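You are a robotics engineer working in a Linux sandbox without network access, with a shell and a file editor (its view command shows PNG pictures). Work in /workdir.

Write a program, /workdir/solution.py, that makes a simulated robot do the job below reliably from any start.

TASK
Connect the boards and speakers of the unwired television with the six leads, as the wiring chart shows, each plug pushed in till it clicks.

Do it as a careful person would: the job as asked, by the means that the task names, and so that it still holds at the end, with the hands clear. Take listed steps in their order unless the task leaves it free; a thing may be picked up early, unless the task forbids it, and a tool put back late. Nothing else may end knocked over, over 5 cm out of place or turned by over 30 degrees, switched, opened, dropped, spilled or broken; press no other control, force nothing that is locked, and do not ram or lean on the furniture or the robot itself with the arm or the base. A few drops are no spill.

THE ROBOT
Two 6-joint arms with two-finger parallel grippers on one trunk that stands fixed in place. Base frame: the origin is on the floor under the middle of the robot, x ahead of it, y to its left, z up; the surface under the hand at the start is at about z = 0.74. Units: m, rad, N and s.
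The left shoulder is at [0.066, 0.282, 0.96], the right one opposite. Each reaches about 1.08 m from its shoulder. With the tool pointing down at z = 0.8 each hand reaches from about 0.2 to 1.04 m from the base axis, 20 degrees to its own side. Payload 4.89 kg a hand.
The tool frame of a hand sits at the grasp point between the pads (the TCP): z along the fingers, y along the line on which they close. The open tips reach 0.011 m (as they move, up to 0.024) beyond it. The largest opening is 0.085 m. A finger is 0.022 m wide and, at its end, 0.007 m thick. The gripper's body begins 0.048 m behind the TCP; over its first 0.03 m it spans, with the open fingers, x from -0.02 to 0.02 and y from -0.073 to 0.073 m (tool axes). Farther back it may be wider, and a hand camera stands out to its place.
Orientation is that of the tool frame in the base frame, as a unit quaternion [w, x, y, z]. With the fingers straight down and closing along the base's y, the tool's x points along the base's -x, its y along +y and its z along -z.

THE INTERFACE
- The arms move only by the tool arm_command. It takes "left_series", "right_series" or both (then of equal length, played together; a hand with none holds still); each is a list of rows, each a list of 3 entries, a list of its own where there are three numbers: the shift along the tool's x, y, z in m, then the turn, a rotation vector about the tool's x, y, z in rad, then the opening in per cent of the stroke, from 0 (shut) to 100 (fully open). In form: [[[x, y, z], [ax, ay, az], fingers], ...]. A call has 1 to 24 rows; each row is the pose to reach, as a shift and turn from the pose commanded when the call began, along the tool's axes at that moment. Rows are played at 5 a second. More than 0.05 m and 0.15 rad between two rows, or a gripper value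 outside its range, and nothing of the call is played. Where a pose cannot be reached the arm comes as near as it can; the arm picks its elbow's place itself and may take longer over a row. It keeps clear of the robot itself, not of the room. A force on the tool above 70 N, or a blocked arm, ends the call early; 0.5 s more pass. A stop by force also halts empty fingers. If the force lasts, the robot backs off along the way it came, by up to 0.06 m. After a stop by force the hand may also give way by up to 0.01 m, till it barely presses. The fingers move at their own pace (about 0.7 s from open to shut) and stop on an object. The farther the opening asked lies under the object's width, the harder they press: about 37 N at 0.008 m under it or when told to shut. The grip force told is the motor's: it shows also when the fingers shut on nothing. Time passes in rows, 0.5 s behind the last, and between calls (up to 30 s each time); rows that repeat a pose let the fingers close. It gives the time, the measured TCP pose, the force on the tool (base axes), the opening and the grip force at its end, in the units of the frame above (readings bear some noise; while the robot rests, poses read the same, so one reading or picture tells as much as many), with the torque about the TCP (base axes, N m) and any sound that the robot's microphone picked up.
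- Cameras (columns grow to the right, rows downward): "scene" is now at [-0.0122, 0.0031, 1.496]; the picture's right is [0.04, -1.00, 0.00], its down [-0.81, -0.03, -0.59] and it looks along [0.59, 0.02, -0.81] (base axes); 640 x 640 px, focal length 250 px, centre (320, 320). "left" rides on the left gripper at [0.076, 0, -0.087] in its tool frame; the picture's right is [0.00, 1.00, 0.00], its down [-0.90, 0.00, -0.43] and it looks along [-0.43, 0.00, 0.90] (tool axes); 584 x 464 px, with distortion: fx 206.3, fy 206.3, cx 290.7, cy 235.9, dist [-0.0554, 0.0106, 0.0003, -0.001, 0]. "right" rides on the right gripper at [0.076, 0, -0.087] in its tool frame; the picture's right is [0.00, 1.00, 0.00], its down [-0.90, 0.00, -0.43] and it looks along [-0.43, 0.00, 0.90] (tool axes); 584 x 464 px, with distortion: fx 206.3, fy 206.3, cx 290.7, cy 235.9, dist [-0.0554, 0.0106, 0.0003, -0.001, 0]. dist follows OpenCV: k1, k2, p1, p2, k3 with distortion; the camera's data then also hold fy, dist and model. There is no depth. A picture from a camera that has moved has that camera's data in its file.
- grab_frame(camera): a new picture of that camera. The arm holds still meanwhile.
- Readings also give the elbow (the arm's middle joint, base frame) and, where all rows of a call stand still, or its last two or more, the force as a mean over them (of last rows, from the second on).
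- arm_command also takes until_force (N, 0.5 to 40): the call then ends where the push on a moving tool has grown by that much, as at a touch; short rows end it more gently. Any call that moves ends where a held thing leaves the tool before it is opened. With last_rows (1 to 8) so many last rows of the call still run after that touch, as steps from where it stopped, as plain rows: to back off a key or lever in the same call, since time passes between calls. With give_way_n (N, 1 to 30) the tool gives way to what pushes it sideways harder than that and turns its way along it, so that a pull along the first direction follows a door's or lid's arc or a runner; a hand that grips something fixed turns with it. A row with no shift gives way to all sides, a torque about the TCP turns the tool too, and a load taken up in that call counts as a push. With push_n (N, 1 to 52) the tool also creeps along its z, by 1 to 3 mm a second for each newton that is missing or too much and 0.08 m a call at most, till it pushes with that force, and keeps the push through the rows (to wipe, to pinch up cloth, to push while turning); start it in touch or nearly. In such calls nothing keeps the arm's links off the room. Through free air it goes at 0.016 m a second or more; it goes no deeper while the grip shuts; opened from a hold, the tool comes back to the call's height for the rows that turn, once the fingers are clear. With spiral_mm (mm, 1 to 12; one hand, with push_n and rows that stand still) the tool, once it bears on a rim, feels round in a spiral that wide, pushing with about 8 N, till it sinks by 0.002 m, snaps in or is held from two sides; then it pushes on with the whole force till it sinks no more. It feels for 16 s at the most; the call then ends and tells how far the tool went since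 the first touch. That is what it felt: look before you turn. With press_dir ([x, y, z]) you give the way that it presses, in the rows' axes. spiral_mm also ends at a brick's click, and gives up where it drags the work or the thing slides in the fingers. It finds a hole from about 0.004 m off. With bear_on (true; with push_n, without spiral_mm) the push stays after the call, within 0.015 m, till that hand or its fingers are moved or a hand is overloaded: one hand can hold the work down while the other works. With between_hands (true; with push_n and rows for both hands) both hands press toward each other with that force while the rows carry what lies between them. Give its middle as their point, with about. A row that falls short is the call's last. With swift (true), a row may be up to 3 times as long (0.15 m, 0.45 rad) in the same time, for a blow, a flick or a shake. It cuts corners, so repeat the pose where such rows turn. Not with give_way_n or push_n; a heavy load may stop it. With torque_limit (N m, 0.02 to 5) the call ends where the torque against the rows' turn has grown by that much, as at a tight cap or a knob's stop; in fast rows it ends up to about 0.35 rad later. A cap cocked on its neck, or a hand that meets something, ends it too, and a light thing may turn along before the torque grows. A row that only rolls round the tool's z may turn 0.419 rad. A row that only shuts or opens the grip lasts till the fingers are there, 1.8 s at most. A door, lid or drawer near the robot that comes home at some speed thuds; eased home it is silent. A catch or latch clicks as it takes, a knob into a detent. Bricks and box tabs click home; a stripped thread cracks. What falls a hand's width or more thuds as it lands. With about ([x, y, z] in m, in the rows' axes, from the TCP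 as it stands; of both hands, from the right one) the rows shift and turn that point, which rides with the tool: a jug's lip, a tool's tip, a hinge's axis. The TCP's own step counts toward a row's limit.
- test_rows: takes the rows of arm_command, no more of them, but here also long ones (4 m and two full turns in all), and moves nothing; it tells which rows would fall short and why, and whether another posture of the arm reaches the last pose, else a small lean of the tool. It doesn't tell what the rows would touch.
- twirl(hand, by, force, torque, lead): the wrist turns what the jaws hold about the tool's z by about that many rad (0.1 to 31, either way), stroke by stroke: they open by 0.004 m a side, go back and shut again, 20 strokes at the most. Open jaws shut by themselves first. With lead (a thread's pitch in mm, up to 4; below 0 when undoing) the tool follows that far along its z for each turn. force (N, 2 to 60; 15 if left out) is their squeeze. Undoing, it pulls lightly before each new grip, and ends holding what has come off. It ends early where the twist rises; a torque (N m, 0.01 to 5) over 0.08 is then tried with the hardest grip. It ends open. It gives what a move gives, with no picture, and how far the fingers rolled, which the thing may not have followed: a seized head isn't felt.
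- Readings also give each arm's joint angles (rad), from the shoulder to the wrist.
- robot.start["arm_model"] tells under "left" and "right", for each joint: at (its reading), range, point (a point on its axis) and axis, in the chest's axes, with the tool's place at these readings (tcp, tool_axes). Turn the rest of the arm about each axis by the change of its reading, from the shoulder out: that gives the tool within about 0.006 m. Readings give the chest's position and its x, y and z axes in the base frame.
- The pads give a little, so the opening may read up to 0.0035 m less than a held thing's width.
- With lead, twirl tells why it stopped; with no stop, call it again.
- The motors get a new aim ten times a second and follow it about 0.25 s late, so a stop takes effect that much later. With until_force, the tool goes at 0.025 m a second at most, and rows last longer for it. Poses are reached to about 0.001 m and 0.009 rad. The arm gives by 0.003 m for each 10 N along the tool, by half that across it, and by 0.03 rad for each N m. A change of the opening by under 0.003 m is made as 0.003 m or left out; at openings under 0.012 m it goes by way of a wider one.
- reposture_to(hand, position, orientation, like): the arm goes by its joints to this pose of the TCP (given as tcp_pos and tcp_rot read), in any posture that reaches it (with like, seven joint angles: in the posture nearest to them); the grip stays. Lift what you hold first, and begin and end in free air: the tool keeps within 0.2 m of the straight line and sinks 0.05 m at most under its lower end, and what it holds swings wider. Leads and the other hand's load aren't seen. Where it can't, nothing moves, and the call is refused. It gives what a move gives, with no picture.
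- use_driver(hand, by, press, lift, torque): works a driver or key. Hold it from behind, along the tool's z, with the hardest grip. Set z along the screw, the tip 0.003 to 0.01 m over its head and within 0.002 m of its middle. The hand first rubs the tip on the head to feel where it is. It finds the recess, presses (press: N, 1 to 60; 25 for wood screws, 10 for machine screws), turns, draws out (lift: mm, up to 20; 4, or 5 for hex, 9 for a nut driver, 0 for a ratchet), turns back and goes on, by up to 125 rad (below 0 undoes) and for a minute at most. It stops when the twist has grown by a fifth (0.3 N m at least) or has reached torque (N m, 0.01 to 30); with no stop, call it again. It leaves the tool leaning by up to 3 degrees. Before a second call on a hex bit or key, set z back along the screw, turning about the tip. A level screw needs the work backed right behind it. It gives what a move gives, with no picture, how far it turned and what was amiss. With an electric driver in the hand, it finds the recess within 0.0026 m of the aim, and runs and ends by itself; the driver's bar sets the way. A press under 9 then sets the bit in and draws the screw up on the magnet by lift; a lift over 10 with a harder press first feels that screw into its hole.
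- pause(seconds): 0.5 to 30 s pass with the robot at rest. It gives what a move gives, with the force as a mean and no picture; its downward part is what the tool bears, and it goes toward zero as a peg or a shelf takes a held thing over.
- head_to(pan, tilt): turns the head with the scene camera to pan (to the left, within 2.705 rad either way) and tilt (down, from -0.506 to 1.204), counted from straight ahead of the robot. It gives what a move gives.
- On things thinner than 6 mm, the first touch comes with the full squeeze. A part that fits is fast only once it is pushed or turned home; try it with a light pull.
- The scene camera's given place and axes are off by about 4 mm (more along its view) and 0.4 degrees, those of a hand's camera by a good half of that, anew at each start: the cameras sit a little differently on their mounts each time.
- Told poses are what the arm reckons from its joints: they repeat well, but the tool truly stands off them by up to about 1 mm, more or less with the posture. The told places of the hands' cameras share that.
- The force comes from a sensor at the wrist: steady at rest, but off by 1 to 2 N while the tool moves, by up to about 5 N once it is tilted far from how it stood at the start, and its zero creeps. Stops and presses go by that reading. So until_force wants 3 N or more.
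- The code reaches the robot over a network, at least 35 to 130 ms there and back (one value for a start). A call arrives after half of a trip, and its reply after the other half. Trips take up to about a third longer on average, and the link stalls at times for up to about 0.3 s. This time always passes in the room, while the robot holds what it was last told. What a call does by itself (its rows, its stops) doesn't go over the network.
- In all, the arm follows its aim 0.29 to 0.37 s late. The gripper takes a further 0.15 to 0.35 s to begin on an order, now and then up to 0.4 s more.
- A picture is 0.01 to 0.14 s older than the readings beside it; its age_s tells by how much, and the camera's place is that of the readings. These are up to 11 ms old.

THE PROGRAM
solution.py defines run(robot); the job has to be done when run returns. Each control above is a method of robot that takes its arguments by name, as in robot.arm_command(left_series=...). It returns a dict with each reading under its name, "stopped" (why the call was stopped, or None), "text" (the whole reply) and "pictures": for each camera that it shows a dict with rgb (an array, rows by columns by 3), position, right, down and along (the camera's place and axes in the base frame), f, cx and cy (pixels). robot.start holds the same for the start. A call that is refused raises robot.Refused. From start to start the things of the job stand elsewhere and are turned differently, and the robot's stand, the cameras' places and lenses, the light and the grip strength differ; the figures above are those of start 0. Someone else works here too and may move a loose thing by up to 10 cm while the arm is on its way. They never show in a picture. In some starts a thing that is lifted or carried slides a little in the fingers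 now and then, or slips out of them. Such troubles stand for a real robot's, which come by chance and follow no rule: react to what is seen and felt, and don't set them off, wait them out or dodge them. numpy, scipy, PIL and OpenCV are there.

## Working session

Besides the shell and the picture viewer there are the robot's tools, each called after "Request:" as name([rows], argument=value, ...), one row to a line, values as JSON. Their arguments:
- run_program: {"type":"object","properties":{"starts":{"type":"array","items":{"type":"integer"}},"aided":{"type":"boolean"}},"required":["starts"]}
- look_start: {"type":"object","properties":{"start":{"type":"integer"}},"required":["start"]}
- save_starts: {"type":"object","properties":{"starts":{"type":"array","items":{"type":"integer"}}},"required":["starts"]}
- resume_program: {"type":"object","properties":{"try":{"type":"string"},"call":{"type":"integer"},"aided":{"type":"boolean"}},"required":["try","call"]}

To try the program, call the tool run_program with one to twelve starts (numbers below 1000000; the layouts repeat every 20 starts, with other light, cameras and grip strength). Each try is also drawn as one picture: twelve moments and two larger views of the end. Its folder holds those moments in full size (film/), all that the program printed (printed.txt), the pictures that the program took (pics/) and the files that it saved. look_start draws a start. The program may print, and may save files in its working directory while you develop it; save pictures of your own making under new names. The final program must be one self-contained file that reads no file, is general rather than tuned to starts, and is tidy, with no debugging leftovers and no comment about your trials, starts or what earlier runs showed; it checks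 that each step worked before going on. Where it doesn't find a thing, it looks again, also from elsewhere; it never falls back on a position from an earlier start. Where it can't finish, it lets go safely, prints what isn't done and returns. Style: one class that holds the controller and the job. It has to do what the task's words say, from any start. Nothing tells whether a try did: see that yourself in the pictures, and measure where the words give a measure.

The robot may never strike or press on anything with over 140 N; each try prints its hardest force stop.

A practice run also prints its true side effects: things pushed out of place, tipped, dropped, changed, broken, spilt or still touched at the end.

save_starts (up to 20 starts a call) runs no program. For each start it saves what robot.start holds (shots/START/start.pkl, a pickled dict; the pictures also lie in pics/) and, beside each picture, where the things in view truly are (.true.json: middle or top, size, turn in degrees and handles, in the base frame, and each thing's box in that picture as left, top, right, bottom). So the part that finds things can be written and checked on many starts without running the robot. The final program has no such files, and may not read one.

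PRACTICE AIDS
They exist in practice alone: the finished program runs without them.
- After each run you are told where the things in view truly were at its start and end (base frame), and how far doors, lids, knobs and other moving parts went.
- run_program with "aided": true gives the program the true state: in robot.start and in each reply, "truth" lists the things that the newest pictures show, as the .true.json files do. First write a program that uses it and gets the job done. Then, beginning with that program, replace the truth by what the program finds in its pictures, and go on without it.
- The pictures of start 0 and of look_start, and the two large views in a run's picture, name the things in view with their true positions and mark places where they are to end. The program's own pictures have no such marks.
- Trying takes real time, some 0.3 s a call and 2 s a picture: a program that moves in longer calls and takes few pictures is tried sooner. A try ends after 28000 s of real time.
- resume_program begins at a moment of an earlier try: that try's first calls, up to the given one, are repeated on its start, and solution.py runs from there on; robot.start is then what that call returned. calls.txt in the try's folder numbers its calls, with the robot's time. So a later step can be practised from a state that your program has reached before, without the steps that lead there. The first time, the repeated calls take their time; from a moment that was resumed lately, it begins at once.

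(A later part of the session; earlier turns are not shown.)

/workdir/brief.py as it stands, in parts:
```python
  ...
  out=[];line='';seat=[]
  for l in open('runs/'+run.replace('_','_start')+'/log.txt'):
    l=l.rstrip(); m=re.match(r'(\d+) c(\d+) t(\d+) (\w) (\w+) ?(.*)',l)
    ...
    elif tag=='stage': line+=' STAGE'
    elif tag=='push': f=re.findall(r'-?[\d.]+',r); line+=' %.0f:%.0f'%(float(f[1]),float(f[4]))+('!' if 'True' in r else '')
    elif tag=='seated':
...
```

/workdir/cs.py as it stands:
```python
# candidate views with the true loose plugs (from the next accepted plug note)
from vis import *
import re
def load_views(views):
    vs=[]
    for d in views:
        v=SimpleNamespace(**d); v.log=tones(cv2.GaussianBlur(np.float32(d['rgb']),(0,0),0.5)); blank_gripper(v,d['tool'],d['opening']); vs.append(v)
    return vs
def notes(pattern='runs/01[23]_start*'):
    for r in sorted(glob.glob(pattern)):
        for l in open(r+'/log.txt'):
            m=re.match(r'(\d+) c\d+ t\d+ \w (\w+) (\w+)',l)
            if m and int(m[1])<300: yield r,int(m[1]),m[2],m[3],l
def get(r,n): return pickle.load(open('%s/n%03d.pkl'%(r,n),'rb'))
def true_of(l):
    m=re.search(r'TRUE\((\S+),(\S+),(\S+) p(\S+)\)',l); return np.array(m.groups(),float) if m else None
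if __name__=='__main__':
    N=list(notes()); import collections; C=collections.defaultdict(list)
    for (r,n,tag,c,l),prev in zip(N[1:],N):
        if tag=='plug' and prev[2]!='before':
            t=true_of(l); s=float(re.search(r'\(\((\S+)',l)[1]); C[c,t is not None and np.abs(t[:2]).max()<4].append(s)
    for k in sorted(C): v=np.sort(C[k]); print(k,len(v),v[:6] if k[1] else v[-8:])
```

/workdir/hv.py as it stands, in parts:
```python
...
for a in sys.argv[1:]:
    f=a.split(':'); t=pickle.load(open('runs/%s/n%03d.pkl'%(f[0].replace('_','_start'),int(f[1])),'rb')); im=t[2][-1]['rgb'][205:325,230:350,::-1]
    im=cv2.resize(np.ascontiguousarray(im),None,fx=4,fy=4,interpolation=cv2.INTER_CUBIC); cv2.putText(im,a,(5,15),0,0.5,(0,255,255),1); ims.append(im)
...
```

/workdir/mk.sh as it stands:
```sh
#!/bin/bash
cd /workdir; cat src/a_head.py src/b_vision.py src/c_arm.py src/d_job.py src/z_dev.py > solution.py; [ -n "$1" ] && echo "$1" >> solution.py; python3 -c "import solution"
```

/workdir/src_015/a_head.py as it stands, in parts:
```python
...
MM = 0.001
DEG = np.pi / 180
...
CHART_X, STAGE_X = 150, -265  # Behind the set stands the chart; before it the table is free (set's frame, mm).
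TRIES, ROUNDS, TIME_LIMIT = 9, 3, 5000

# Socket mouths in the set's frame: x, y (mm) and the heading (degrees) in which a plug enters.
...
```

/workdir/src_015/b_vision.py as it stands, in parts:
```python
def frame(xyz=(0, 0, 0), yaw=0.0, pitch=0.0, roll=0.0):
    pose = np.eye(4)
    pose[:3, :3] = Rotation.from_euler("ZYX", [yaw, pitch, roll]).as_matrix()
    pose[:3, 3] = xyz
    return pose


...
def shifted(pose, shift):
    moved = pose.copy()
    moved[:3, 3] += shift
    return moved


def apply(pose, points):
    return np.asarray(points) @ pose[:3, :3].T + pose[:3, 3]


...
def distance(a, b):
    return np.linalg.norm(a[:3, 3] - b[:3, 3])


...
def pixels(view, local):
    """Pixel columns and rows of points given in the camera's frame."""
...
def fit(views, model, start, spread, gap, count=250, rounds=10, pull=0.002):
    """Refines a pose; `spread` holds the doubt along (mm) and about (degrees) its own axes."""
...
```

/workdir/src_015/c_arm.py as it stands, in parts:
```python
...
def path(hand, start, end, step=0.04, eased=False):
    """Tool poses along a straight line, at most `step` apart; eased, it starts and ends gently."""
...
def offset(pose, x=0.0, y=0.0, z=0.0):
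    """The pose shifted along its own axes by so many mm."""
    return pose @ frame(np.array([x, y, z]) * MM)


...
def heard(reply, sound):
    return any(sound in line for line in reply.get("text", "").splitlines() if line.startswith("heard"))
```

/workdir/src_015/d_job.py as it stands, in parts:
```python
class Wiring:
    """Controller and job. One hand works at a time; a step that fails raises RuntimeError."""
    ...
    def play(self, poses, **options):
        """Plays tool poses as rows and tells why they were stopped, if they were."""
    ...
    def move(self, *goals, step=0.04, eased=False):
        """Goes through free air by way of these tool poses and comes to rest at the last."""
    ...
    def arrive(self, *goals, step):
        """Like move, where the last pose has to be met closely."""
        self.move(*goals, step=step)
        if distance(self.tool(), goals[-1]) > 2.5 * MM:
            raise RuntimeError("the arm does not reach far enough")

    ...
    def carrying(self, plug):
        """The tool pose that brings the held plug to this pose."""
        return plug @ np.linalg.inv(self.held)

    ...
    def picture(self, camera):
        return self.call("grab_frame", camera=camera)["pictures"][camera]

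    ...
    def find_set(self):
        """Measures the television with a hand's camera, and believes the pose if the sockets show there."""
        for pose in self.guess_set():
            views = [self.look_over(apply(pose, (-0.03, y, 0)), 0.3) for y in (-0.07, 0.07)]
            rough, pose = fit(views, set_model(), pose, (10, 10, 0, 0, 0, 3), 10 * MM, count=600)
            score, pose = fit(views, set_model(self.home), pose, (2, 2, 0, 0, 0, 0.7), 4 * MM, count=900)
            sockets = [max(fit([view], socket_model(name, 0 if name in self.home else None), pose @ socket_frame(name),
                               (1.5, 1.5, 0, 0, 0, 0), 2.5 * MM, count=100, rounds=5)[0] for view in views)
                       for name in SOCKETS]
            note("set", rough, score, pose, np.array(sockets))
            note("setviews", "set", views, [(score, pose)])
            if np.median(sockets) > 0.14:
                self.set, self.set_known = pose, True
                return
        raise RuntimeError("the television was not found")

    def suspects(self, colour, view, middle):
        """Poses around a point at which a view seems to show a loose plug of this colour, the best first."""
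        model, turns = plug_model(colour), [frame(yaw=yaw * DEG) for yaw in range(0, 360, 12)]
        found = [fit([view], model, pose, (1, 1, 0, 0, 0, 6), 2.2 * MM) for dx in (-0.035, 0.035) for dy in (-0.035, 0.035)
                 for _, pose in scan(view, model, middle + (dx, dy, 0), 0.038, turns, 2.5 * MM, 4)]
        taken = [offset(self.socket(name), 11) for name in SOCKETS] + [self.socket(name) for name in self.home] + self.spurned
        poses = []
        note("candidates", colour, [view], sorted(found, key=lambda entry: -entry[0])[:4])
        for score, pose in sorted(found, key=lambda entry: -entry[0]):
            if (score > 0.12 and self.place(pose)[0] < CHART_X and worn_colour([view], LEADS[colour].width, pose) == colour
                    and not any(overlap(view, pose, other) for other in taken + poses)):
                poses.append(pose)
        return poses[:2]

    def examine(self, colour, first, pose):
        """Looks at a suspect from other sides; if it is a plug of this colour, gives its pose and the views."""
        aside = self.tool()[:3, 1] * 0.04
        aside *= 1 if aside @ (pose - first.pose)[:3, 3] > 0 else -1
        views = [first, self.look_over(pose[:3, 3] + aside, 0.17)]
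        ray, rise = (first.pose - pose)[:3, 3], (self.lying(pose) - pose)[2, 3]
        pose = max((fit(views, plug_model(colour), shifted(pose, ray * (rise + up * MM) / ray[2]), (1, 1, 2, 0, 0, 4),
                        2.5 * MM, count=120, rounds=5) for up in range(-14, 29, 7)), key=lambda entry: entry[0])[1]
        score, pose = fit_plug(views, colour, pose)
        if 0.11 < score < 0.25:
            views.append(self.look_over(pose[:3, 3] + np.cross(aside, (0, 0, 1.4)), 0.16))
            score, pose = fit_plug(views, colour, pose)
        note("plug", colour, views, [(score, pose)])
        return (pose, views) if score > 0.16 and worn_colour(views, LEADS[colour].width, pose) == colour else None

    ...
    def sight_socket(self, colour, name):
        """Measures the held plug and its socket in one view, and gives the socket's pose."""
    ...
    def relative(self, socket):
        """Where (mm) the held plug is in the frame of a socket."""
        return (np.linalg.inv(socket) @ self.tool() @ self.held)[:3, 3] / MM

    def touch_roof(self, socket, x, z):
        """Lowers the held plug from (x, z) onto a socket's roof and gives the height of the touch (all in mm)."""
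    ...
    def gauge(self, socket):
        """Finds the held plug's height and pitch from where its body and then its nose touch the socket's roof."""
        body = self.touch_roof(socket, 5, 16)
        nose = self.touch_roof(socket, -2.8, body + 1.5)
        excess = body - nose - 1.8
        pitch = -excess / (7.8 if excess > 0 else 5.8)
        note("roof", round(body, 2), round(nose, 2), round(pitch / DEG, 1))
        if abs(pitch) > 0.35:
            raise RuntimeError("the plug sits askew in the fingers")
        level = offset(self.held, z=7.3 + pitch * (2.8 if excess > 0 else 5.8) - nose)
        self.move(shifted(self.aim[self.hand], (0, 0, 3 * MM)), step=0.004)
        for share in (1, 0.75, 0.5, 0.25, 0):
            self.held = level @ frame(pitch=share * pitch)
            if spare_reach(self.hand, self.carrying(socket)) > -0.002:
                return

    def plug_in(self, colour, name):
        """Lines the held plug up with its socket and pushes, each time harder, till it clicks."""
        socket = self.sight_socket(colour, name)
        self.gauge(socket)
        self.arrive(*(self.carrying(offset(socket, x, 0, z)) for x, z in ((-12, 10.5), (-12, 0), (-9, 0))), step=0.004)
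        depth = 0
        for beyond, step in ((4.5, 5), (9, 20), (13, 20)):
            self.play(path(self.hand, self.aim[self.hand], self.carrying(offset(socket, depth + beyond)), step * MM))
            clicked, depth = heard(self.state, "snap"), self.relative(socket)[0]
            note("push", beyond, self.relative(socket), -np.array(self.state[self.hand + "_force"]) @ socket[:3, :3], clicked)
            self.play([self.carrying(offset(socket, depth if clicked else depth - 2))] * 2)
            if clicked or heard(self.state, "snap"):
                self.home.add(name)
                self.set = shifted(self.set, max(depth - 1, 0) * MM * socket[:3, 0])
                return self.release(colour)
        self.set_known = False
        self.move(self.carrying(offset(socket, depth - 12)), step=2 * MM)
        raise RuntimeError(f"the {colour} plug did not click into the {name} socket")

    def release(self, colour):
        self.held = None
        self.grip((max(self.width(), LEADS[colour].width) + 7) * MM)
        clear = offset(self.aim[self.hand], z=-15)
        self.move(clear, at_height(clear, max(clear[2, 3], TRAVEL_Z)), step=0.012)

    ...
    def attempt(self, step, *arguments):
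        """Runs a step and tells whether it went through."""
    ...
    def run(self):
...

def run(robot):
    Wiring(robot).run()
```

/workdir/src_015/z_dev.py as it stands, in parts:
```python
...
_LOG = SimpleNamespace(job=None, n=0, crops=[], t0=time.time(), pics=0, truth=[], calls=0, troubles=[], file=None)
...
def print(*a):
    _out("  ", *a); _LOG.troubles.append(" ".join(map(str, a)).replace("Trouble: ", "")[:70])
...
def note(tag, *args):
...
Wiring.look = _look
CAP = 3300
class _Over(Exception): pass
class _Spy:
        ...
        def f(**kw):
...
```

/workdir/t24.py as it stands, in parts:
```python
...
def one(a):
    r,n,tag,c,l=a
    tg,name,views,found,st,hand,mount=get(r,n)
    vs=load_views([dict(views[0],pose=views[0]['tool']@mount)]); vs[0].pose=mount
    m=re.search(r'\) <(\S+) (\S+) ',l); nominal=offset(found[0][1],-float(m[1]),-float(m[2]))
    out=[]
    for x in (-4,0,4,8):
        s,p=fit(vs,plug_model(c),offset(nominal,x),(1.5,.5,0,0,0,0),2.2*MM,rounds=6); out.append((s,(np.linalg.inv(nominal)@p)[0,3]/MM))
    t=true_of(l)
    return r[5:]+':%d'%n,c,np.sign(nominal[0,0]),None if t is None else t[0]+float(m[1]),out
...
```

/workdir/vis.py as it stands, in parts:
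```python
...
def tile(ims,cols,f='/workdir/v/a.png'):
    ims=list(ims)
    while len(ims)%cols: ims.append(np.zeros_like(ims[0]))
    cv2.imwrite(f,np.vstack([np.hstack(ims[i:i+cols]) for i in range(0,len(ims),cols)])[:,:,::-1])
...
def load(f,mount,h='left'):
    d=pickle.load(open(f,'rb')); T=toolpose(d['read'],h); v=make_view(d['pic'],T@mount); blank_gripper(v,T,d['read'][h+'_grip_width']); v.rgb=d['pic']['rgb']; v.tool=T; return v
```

View /workdir/v/a.png

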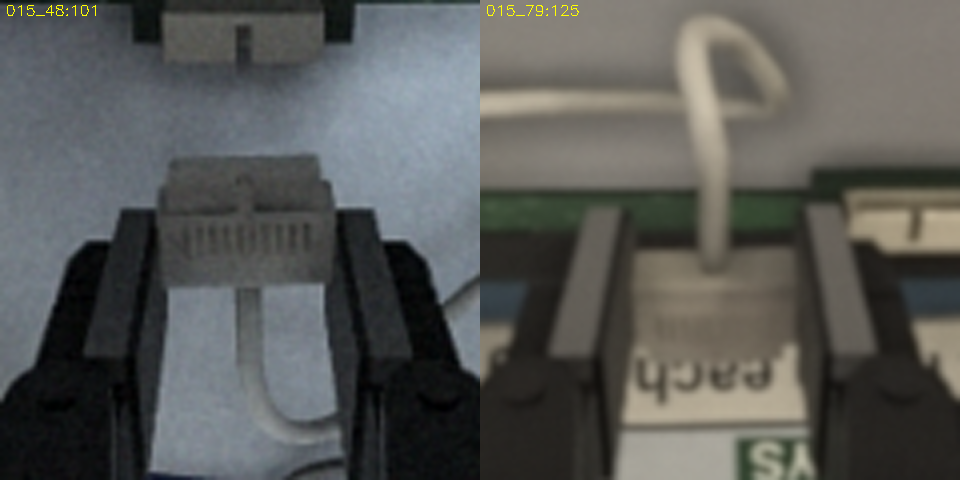

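```bash
cd /workdir && python3 - <<'E'
s=open('src/d_job.py').read()
old=s[s.index("    def plug_in(self, colour, name):"):s.index("    def release(self, colour):")]
new='''    def push(self, socket, depth, axis=None):
        """Pushes the held plug toward a depth (mm), rocks it there about an axis, and tells whether it clicked."""
        poses = path(self.hand, self.aim[self.hand], self.carrying(offset(socket, depth)), 5 * MM)
        for way in (1, 1, -1, -1, 0, 0) if axis else ():
            poses.append(self.carrying(offset(offset(socket, depth + 3) @ frame(**{axis: way * ROCKING[axis]}), -3)))
        self.play(poses)
        note("push", axis or "straight", self.relative(socket), -np.array(self.state[self.hand + "_force"]) @ socket[:3, :3], heard(self.state, "snap"))
        return heard(self.state, "snap")

    def plug_in(self, colour, name):
        """Lines the held plug up and pushes it home. One that binds is rocked, since more force would slide the set."""
        socket = self.sight_socket(colour, name)
        self.gauge(socket)
        self.arrive(*(self.carrying(offset(socket, x, 0, z)) for x, z in ((-12, 10.5), (-12, 0), (-9, 0))), step=0.004)
        clicked = self.push(socket, 4.5)
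        for beyond, axis in product((5, 7), ROCKING):
            if clicked or self.relative(socket)[0] > 3.5:
                break
            clicked = self.push(socket, self.relative(socket)[0] + beyond, axis)
        depth = self.relative(socket)[0]
        self.play([self.carrying(offset(socket, depth))] * 2)
        if not (clicked or heard(self.state, "snap")):
            self.set_known = False
            self.move(self.carrying(offset(socket, depth - 12)), step=2 * MM)
            raise RuntimeError(f"the {colour} plug did not click into the {name} socket")
        self.home.add(name)
        self.set = shifted(self.set, max(depth - 1, 0) * MM * socket[:3, 0])
        self.release(colour)

'''
s=s.replace(old,new)
s=s.replace("body = self.touch_roof(socket, 5, 16)","body = self.touch_roof(socket, 3.2, 16)")
s=s.replace("excess = body - nose - 1.8\n        pitch = -excess / (7.8 if excess > 0 else 5.8)","excess = body - nose - 2\n        pitch = -excess / (6.2 if excess > 0 else 5.4)")
s=s.replace("(2.8 if excess > 0 else 5.8) - nose","(2.8 if excess > 0 else 5.4) - nose")
s=s.replace("""                   key=lambda entry: entry[0])[1]
        score, held = fit(own""","""                   key=lambda entry: entry[0] - 8 * distance(entry[1], self.held))[1]
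        score, held = fit(own""")
open('src/d_job.py','w').write(s)
s=open('src/a_head.py').read()
s=s.replace("TRIES, ROUNDS, TIME_LIMIT = 9, 3, 5000\n","ROCKING = {\"roll\": 4 * DEG, \"yaw\": 2.5 * DEG, \"pitch\": 4 * DEG}\nTRIES, ROUNDS, TIME_LIMIT = 9, 3, 5000\n")
open('src/a_head.py','w').write(s)
s=open('brief.py').read()
s=s.replace("""line+=' %.0f:%.0f'%(float(f[1]),float(f[4]))""","""f=f[-6:]; line+=' %s%.0f:%.0f'%(r[0]*(r[0] in 'ryp'),float(f[0]),float(f[3]))""")
open('brief.py','w').write(s)
E
cat > res.py <<'E'
# res.py run_start held_note : text to append so that a resumed run does plug_in from that sighting
import sys,re,pickle,numpy as np
r='runs/'+sys.argv[1].replace('_','_start'); n=int(sys.argv[2])
tag,name,views,found,st,hand,mount=pickle.load(open('%s/n%03d.pkl'%(r,n),'rb'))
sock=pickle.load(open('%s/n%03d.pkl'%(r,n+1),'rb'))[1]
l=[l for l in open(r+'/log.txt') if l.startswith('%d '%n)][0]; m=re.search(r'\) <(\S+) (\S+) ',l)
sys.stderr.write('call %d\n'%(int(l.split()[1][1:])-1))
print('''def run(robot):
    job = _LOG.job = Wiring(_Spy(robot)); job.hand=%r; job.opening[job.hand]=0; job.mount[job.hand]=np.array(%s); job.set=np.array(%s); job.held=offset(np.array(%s),%f,%f)
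    job.attempt(job.plug_in,%r,%r); job.picture("scene")
    builtins.print("\\n".join(l.split(" ",4)[-1][:110] for l in open("log.txt").read().split("\\n") if l))'''%(hand,mount.tolist(),st.tolist(),found[0][1].tolist(),-float(m[1]),-float(m[2]),name,sock))
E
grep -E " held " runs/015_start61/log.txt | cut -c1-60; grep -E " held " runs/015_start62/log.txt | head -1 | cut -c1-60;  grep -E " held red" runs/015_start52/log.txt | cut -c1-60; ./mk.sh "$(python3 res.py 015_61 135)"
```

```text
22 c70 t172 L held blue p12 (0.16) <0.1 0.1 -0.0|0.0 -0.0 0.
37 c107 t256 L held blue p18 (0.22) <0.1 0.1 0.0|0.0 -0.0 0.
53 c146 t340 L held blue p25 (0.10) <-0.8 0.3 0.0|0.0 -0.0 0
65 c171 t395 L held blue p29 (0.21) <-0.1 -0.0 -0.0|-0.0 0.0
78 c203 t470 L held yellow p33 (0.23) <1.8 0.2 0.0|0.0 -0.0 
90 c229 t529 L held yellow p37 (0.08) <-1.5 -0.1 0.0|0.0 -0.
102 c263 t609 R held grey p41 (0.23) <0.8 0.2 0.0|0.0 -0.0 0
114 c295 t682 L held grey p46 (0.13) <-2.4 -0.1 -0.0|-0.0 0.
135 c359 t835 L held white p53 (0.16) <1.6 -0.5 0.0|0.0 0.0 
151 c398 t919 L held white p60 (0.18) <2.7 0.8 0.0|-0.0 0.0 
170 c445 t1014 L held white p72 (0.16) <3.1 0.1 0.0|0.0 0.0 
183 c479 t1094 L held red p76 (0.20) <1.3 0.1 0.0|0.0 -0.0 0
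195 c504 t1151 L held red p80 (0.27) <0.1 0.3 0.0|0.0 0.0 -0
208 c538 t1227 L held green p84 (0.22) <2.3 -0.0 0.0|0.0 -0.
220 c565 t1289 L held green p88 (0.15) <0.7 0.1 0.0|0.0 -0.0
23 c70 t175 L held blue p12 (0.22) <-1.6 0.0 0.0|0.0 -0.0 0.
114 c270 t630 L held red p42 (0.28) <0.1 0.3 0.0|0.0 -0.0 0.
126 c295 t687 L held red p46 (0.24) <1.7 0.1 0.0|0.0 -0.0 0.
142 c334 t774 L held red p53 (0.28) <3.7 0.1 0.0|0.0 -0.0 0.call 358
```

Request:
resume_program(try="015_start61", call=358, aided=true)

```text
start 61: the program ran to its end; ended at 867 s after 16 calls; force stops 0; side effects: none; picture: runs/021_start61/film.png
truly, at the start (base frame, m): white lead middle [0.862, -0.246, 0.751]; white lead plug middle [0.768, -0.246, 0.752], turned 0.0 degrees; white lead plug middle [0.957, -0.248, 0.752], turned 178.0 degrees; red lead middle [0.84, 0.37, 0.751]; red lead plug middle [0.723, 0.37, 0.752], turned 0.0 degrees; red lead plug middle [0.957, 0.37, 0.752], turned -180.0 degrees; yellow lead middle [0.84, 0.43, 0.751]; yellow lead plug middle [0.736, 0.43, 0.752], turned 5.0 degrees; yellow lead plug middle [0.944, 0.43, 0.752], turned 175.0 degrees; grey lead middle [0.862, -0.306, 0.751]; grey lead plug middle [0.755, -0.305, 0.752], turned -3.0 degrees; grey lead plug middle [0.968, -0.308, 0.752], turned -179.0 degrees; blue lead middle [0.861, -0.361, 0.75]; blue lead plug middle [0.725, -0.36, 0.752], turned -7.0 degrees; blue lead plug middle [0.998, -0.363, 0.752], turned 179.0 degrees; green lead middle [0.84, 0.49, 0.751]
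truly, at the end (base frame, m): white lead middle [0.9, 0.109, 0.772]; white lead plug middle [0.919, 0.018, 0.778], turned 158.0 degrees; yellow lead middle [0.784, 0.186, 0.772]; grey lead middle [0.798, 0.087, 0.774]; grey lead plug middle [0.711, 0.094, 0.778], turned 16.0 degrees; grey lead plug middle [0.834, 0.012, 0.778], turned 105.0 degrees; blue lead middle [0.792, 0.136, 0.77]; blue lead plug middle [0.797, 0.009, 0.778], turned 66.0 degrees; unwired television middle [0.826, 0.083, 0.773], turned -86.0 degrees; wiring board middle [0.84, 0.17, 0.744], turned -90.0 degrees; wiring chart middle [1.122, 0.117, 0.873], turned -93.0 degrees; lead board middle [0.862, -0.302, 0.744], turned -91.0 degrees
width 27.30
held white p1 (0.18) <1.5 -0.5 0.0|0.0 0.0 0.0> TRUE(-1,0,-1 p-3)
socket main PANEL p1 (0.39) <2.9 1.2 0.0|0.0 -0.0 0.0>
roof 10.76 8.36 -3.70
push straight [-2.52 -0.45 -0.08] [14.51 2.19 -0.50] False
push roll [-0.61 -0.22 -0.13] [7.60 -0.28 0.10] False
push yaw [-0.43 -0.36 -0.02] [10.68 1.89 -0.50] False
push pitch [0.53 -0.07 -0.00] [9.49 2.08 -1.50] False
push roll [3.56 0.15 -0.40] [8.42 -0.05 1.20] True
```

```bash
cd /workdir && sed -i 's/self.relative(socket)\[0\] > 3.5/self.relative(socket)[0] > 5/' src/d_job.py && ./mk.sh "$(python3 res.py 015_61 22)"
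```

```text
call 69
```

Request:
resume_program(try="015_start61", call=69, aided=true)

```text
start 61: the program ran to its end; ended at 197 s after 13 calls; force stops 0; side effects: none; picture: runs/022_start61/film.png
truly, at the start (base frame, m): white lead middle [0.862, -0.246, 0.751]; white lead plug middle [0.768, -0.246, 0.752], turned 0.0 degrees; white lead plug middle [0.957, -0.248, 0.752], turned 178.0 degrees; red lead middle [0.84, 0.37, 0.751]; red lead plug middle [0.723, 0.37, 0.752], turned 0.0 degrees; red lead plug middle [0.957, 0.37, 0.752], turned -180.0 degrees; yellow lead middle [0.84, 0.43, 0.751]; yellow lead plug middle [0.736, 0.43, 0.752], turned 5.0 degrees; yellow lead plug middle [0.944, 0.43, 0.752], turned 175.0 degrees; grey lead middle [0.862, -0.306, 0.751]; grey lead plug middle [0.755, -0.305, 0.752], turned -3.0 degrees; grey lead plug middle [0.968, -0.308, 0.752], turned -179.0 degrees; blue lead middle [0.861, -0.361, 0.75]; blue lead plug middle [0.725, -0.36, 0.752], turned -7.0 degrees; blue lead plug middle [0.998, -0.363, 0.752], turned 179.0 degrees; green lead middle [0.84, 0.49, 0.751]
truly, at the end (base frame, m): white lead middle [0.862, -0.246, 0.751]; white lead plug middle [0.768, -0.246, 0.752], turned 0.0 degrees; red lead middle [0.84, 0.37, 0.751]; red lead plug middle [0.723, 0.37, 0.752], turned 0.0 degrees; red lead plug middle [0.957, 0.37, 0.752], turned 180.0 degrees; yellow lead middle [0.84, 0.43, 0.751]; yellow lead plug middle [0.736, 0.43, 0.752], turned 2.0 degrees; yellow lead plug middle [0.944, 0.43, 0.752], turned 178.0 degrees; grey lead middle [0.862, -0.306, 0.751]; grey lead plug middle [0.755, -0.305, 0.752], turned -3.0 degrees; blue lead middle [0.865, 0.159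, 0.768]; blue lead plug middle [0.752, 0.215, 0.778], turned 55.0 degrees; blue lead plug middle [0.937, 0.051, 0.768], turned 175.0 degrees; green lead middle [0.84, 0.49, 0.751]; green lead plug middle [0.924, 0.49, 0.752], turned 178.0 degrees; wiring board middle [0.84, 0.17, 0.744], turned -90.0 degrees
width 10.90
held blue p1 (0.17) <0.1 0.1 0.0|0.0 -0.0 0.0> TRUE(-0,-0,1 p4)
socket left speaker p1 (0.36) <0.3 -2.1 0.0|-0.0 -0.0 0.0>
roof 8.25 6.66 4.30
push straight [-0.20 -0.39 0.44] [11.20 0.06 1.90] True
```

```bash
cd /workdir && ./mk.sh "$(python3 res.py 015_62 23)"
```

```text
call 69
```

Request:
resume_program(try="015_start62", call=69, aided=true)

```text
start 62: the program ran to its end; ended at 199 s after 13 calls; force stops 0; side effects: none; picture: runs/023_start62/film.png
truly, at the start (base frame, m): white lead middle [0.829, -0.282, 0.751]; white lead plug middle [0.735, -0.283, 0.752], turned 1.0 degrees; white lead plug middle [0.923, -0.281, 0.752], turned 180.0 degrees; red lead middle [0.84, 0.32, 0.751]; red lead plug middle [0.723, 0.32, 0.752], turned 0.0 degrees; red lead plug middle [0.957, 0.32, 0.752], turned -180.0 degrees; yellow lead middle [0.84, 0.38, 0.751]; yellow lead plug middle [0.736, 0.38, 0.752], turned 5.0 degrees; yellow lead plug middle [0.944, 0.38, 0.752], turned 175.0 degrees; grey lead middle [0.83, -0.342, 0.751]; grey lead plug middle [0.723, -0.343, 0.752], turned -2.0 degrees; grey lead plug middle [0.936, -0.341, 0.752], turned -178.0 degrees; blue lead middle [0.83, -0.397, 0.75]; blue lead plug middle [0.694, -0.398, 0.752], turned -5.0 degrees; blue lead plug middle [0.967, -0.395, 0.752], turned 180.0 degrees; green lead middle [0.84, 0.44, 0.751]
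truly, at the end (base frame, m): white lead plug middle [0.735, -0.283, 0.752], turned 1.0 degrees; red lead middle [0.84, 0.32, 0.751]; red lead plug middle [0.723, 0.32, 0.752], turned 2.0 degrees; yellow lead middle [0.84, 0.38, 0.751]; yellow lead plug middle [0.736, 0.38, 0.752], turned 2.0 degrees; yellow lead plug middle [0.944, 0.38, 0.752], turned 178.0 degrees; blue lead middle [0.865, 0.11, 0.768]; blue lead plug middle [0.752, 0.165, 0.778], turned -50.0 degrees; blue lead plug middle [0.937, 0.003, 0.768], turned -176.0 degrees; green lead middle [0.84, 0.44, 0.751]; green lead plug middle [0.924, 0.44, 0.752], turned 175.0 degrees; wiring board middle [0.84, 0.12, 0.744], turned -90.0 degrees; unwired television middle [0.85, 0.03, 0.773], turned -90.0 degrees; wiring chart middle [1.123, 0.018, 0.873], turned -90.0 degrees
width 10.90
held blue p1 (0.23) <-1.5 -0.0 0.0|0.0 -0.0 0.0> TRUE(-0,-0,2 p11)
socket left speaker p1 (0.46) <1.3 0.1 0.0|-0.0 -0.0 0.0>
roof 8.14 7.16 10.90
push straight [-0.41 -0.33 0.52] [14.71 -1.32 1.30] True
```

```bash
cd /workdir && ls shots | tr '\n' ' '; ls shots/0 shots/0/pics; python3 - <<'E'
import json
print(json.load(open('/workdir/shots/0/pics/000_scene.true.json')) if 0 else '')
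import glob
f=glob.glob('/workdir/shots/0/pics/*scene*true.json')[0]
d=json.load(open(f)); 
for t in (d if isinstance(d,list) else d.get('things',d)): 
    if 'chart' in str(t): print(t)
E
ls v | head -50 | tr '\n' ' '
```

```text
0 1 10 11 12 13 14 15 16 17 18 19 2 3 4 5 6 7 8 9 shots/0:
pics
start.pkl

shots/0/pics:
000_left.json
000_left.png
000_left.true.json
000_right.json
000_right.png
000_right.true.json
000_scene.json
000_scene.png
000_scene.true.json

a.png b.png mont.png 
```

```bash
cd /workdir && python3 - <<'E'
import json,cv2,numpy as np
d=json.load(open('shots/0/pics/000_scene.true.json')); print(str(d)[:300])
def find(d):
    if isinstance(d,dict):
        if 'chart' in str(d.get('name','')): return d
        d=list(d.values())
    if isinstance(d,list):
        for x in d:
            r=find(x)
            if r: return r
ims=[]
for n in range(20):
    t=find(json.load(open('shots/%d/pics/000_scene.true.json'%n)))
    if n==0: print(t)
    im=cv2.imread('shots/%d/pics/000_scene.png'%n)
    if not t: ims.append(np.zeros((200,300,3),np.uint8)); continue
    b=[v for k,v in t.items() if 'box' in k][0]; l,tp,r,bt=map(int,b)
    c=cv2.resize(im[max(tp,0):bt,l:r],(300,200),interpolation=cv2.INTER_CUBIC); cv2.putText(c,str(n),(3,15),0,.5,(0,0,255),1); ims.append(c)
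cv2.imwrite('v/a.png',np.vstack([np.hstack(ims[i:i+5]) for i in range(0,20,5)]))
E
```

```text
{'time_s': 0.0, 'things': [{'name': 'white lead', 'centre': [0.678, -0.199, 0.751], 'corners': [[0.593, -0.194, 0.752], [0.763, -0.203, 0.752], [0.763, -0.203, 0.752], [0.593, -0.194, 0.752]], 'top_z': 0.753, 'box': [376, 277, 379, 308]}, {'name': 'white lead plug', 'centre': [0.584, -0.194, 0.752],
None
```

View /workdir/v/a.png

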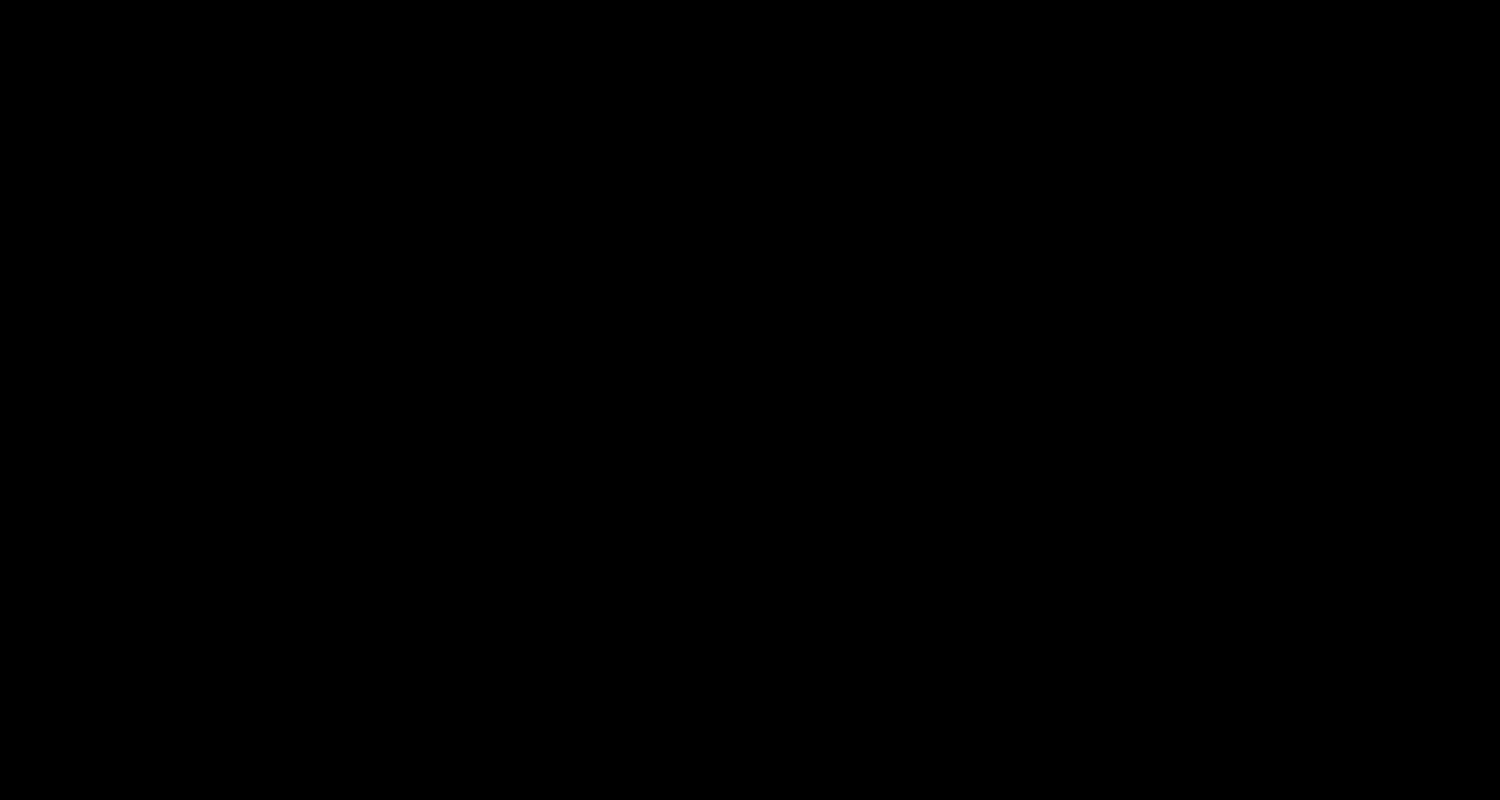

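```bash
cd /workdir && cat > chart.py <<'E'
from cs import *
import os
ims={}
for r in sorted(glob.glob('runs/01[0-5]_start*')):
    n=int(r.split('start')[1])%20
    best=ims.get(n,(0,None))
    for f in sorted(glob.glob(r+'/n*.pkl')):
        t=pickle.load(open(f,'rb'))
        if t[0] not in('candidates','seated','setviews') or t[4] is None or len(t)<7: continue
        st=t[4]
        for d in t[2]:
            v=SimpleNamespace(**d)
            y,z=np.meshgrid(np.linspace(.24,-.24,480),np.linspace(.27,0.02,250))
            P=np.stack([np.full_like(y,st[0,3]+.275),y+st[1,3],z+.74],-1)
            L=apply(np.linalg.inv(v.pose),P); u,w=pixels(v,L)
            ok=(u>0)&(u<584)&(w>0)&(w<330)&(L[...,2]>0.02)&(np.hypot(L[...,0],L[...,1])<1.9*L[...,2])
            if ok.mean()>best[0]: best=(ok.mean(),cv2.remap(v.rgb,u,w,cv2.INTER_CUBIC)*ok[...,None].astype(np.uint8))
    ims[n]=best
print({k:round(v[0],2) for k,v in sorted(ims.items())})
out=[]
for k,v in sorted(ims.items()):
    if v[1] is not None: im=np.ascontiguousarray(v[1]); cv2.putText(im,str(k),(3,15),0,.5,(255,255,0),1); out.append(im)
tile(out,4)
E
OMP_NUM_THREADS=1 timeout 500 python3 chart.py
```

```text
{0: np.float64(0.17), 1: np.float64(0.28), 2: np.float64(0.28), 3: 0, 4: np.float64(0.16), 5: np.float64(0.17), 6: np.float64(0.11), 7: np.float64(0.16), 8: np.float64(0.16), 9: np.float64(0.16), 10: 0, 11: np.float64(0.17), 12: np.float64(0.28), 13: np.float64(0.16), 14: 0, 15: np.float64(0.17), 16: np.float64(0.16), 18: np.float64(0.15), 19: np.float64(0.16)}
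```

View /workdir/v/a.png

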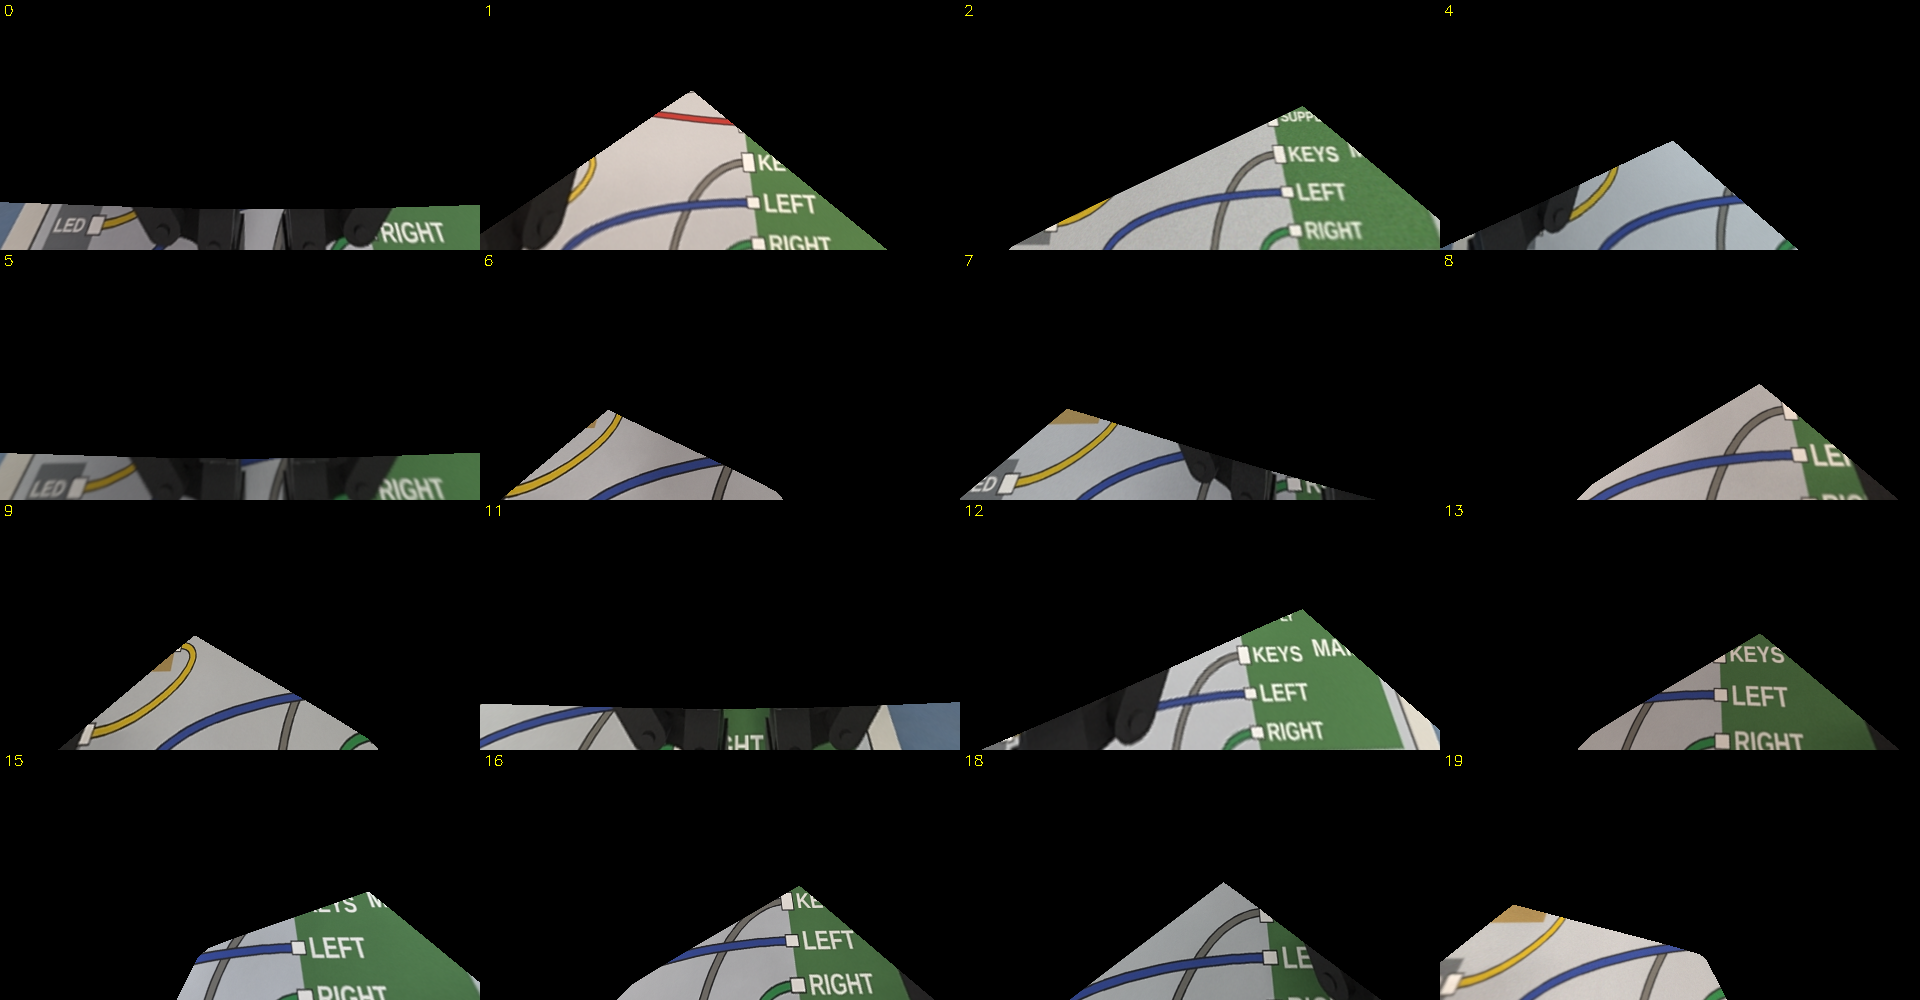

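```bash
cd /workdir && sed -i 's/^CAP = 3300/CAP = 8000/' src/z_dev.py && ./mk.sh && df -h /workdir | tail -1
```

```text
/dev/vda        252G  7.5G   74G  10% /
```

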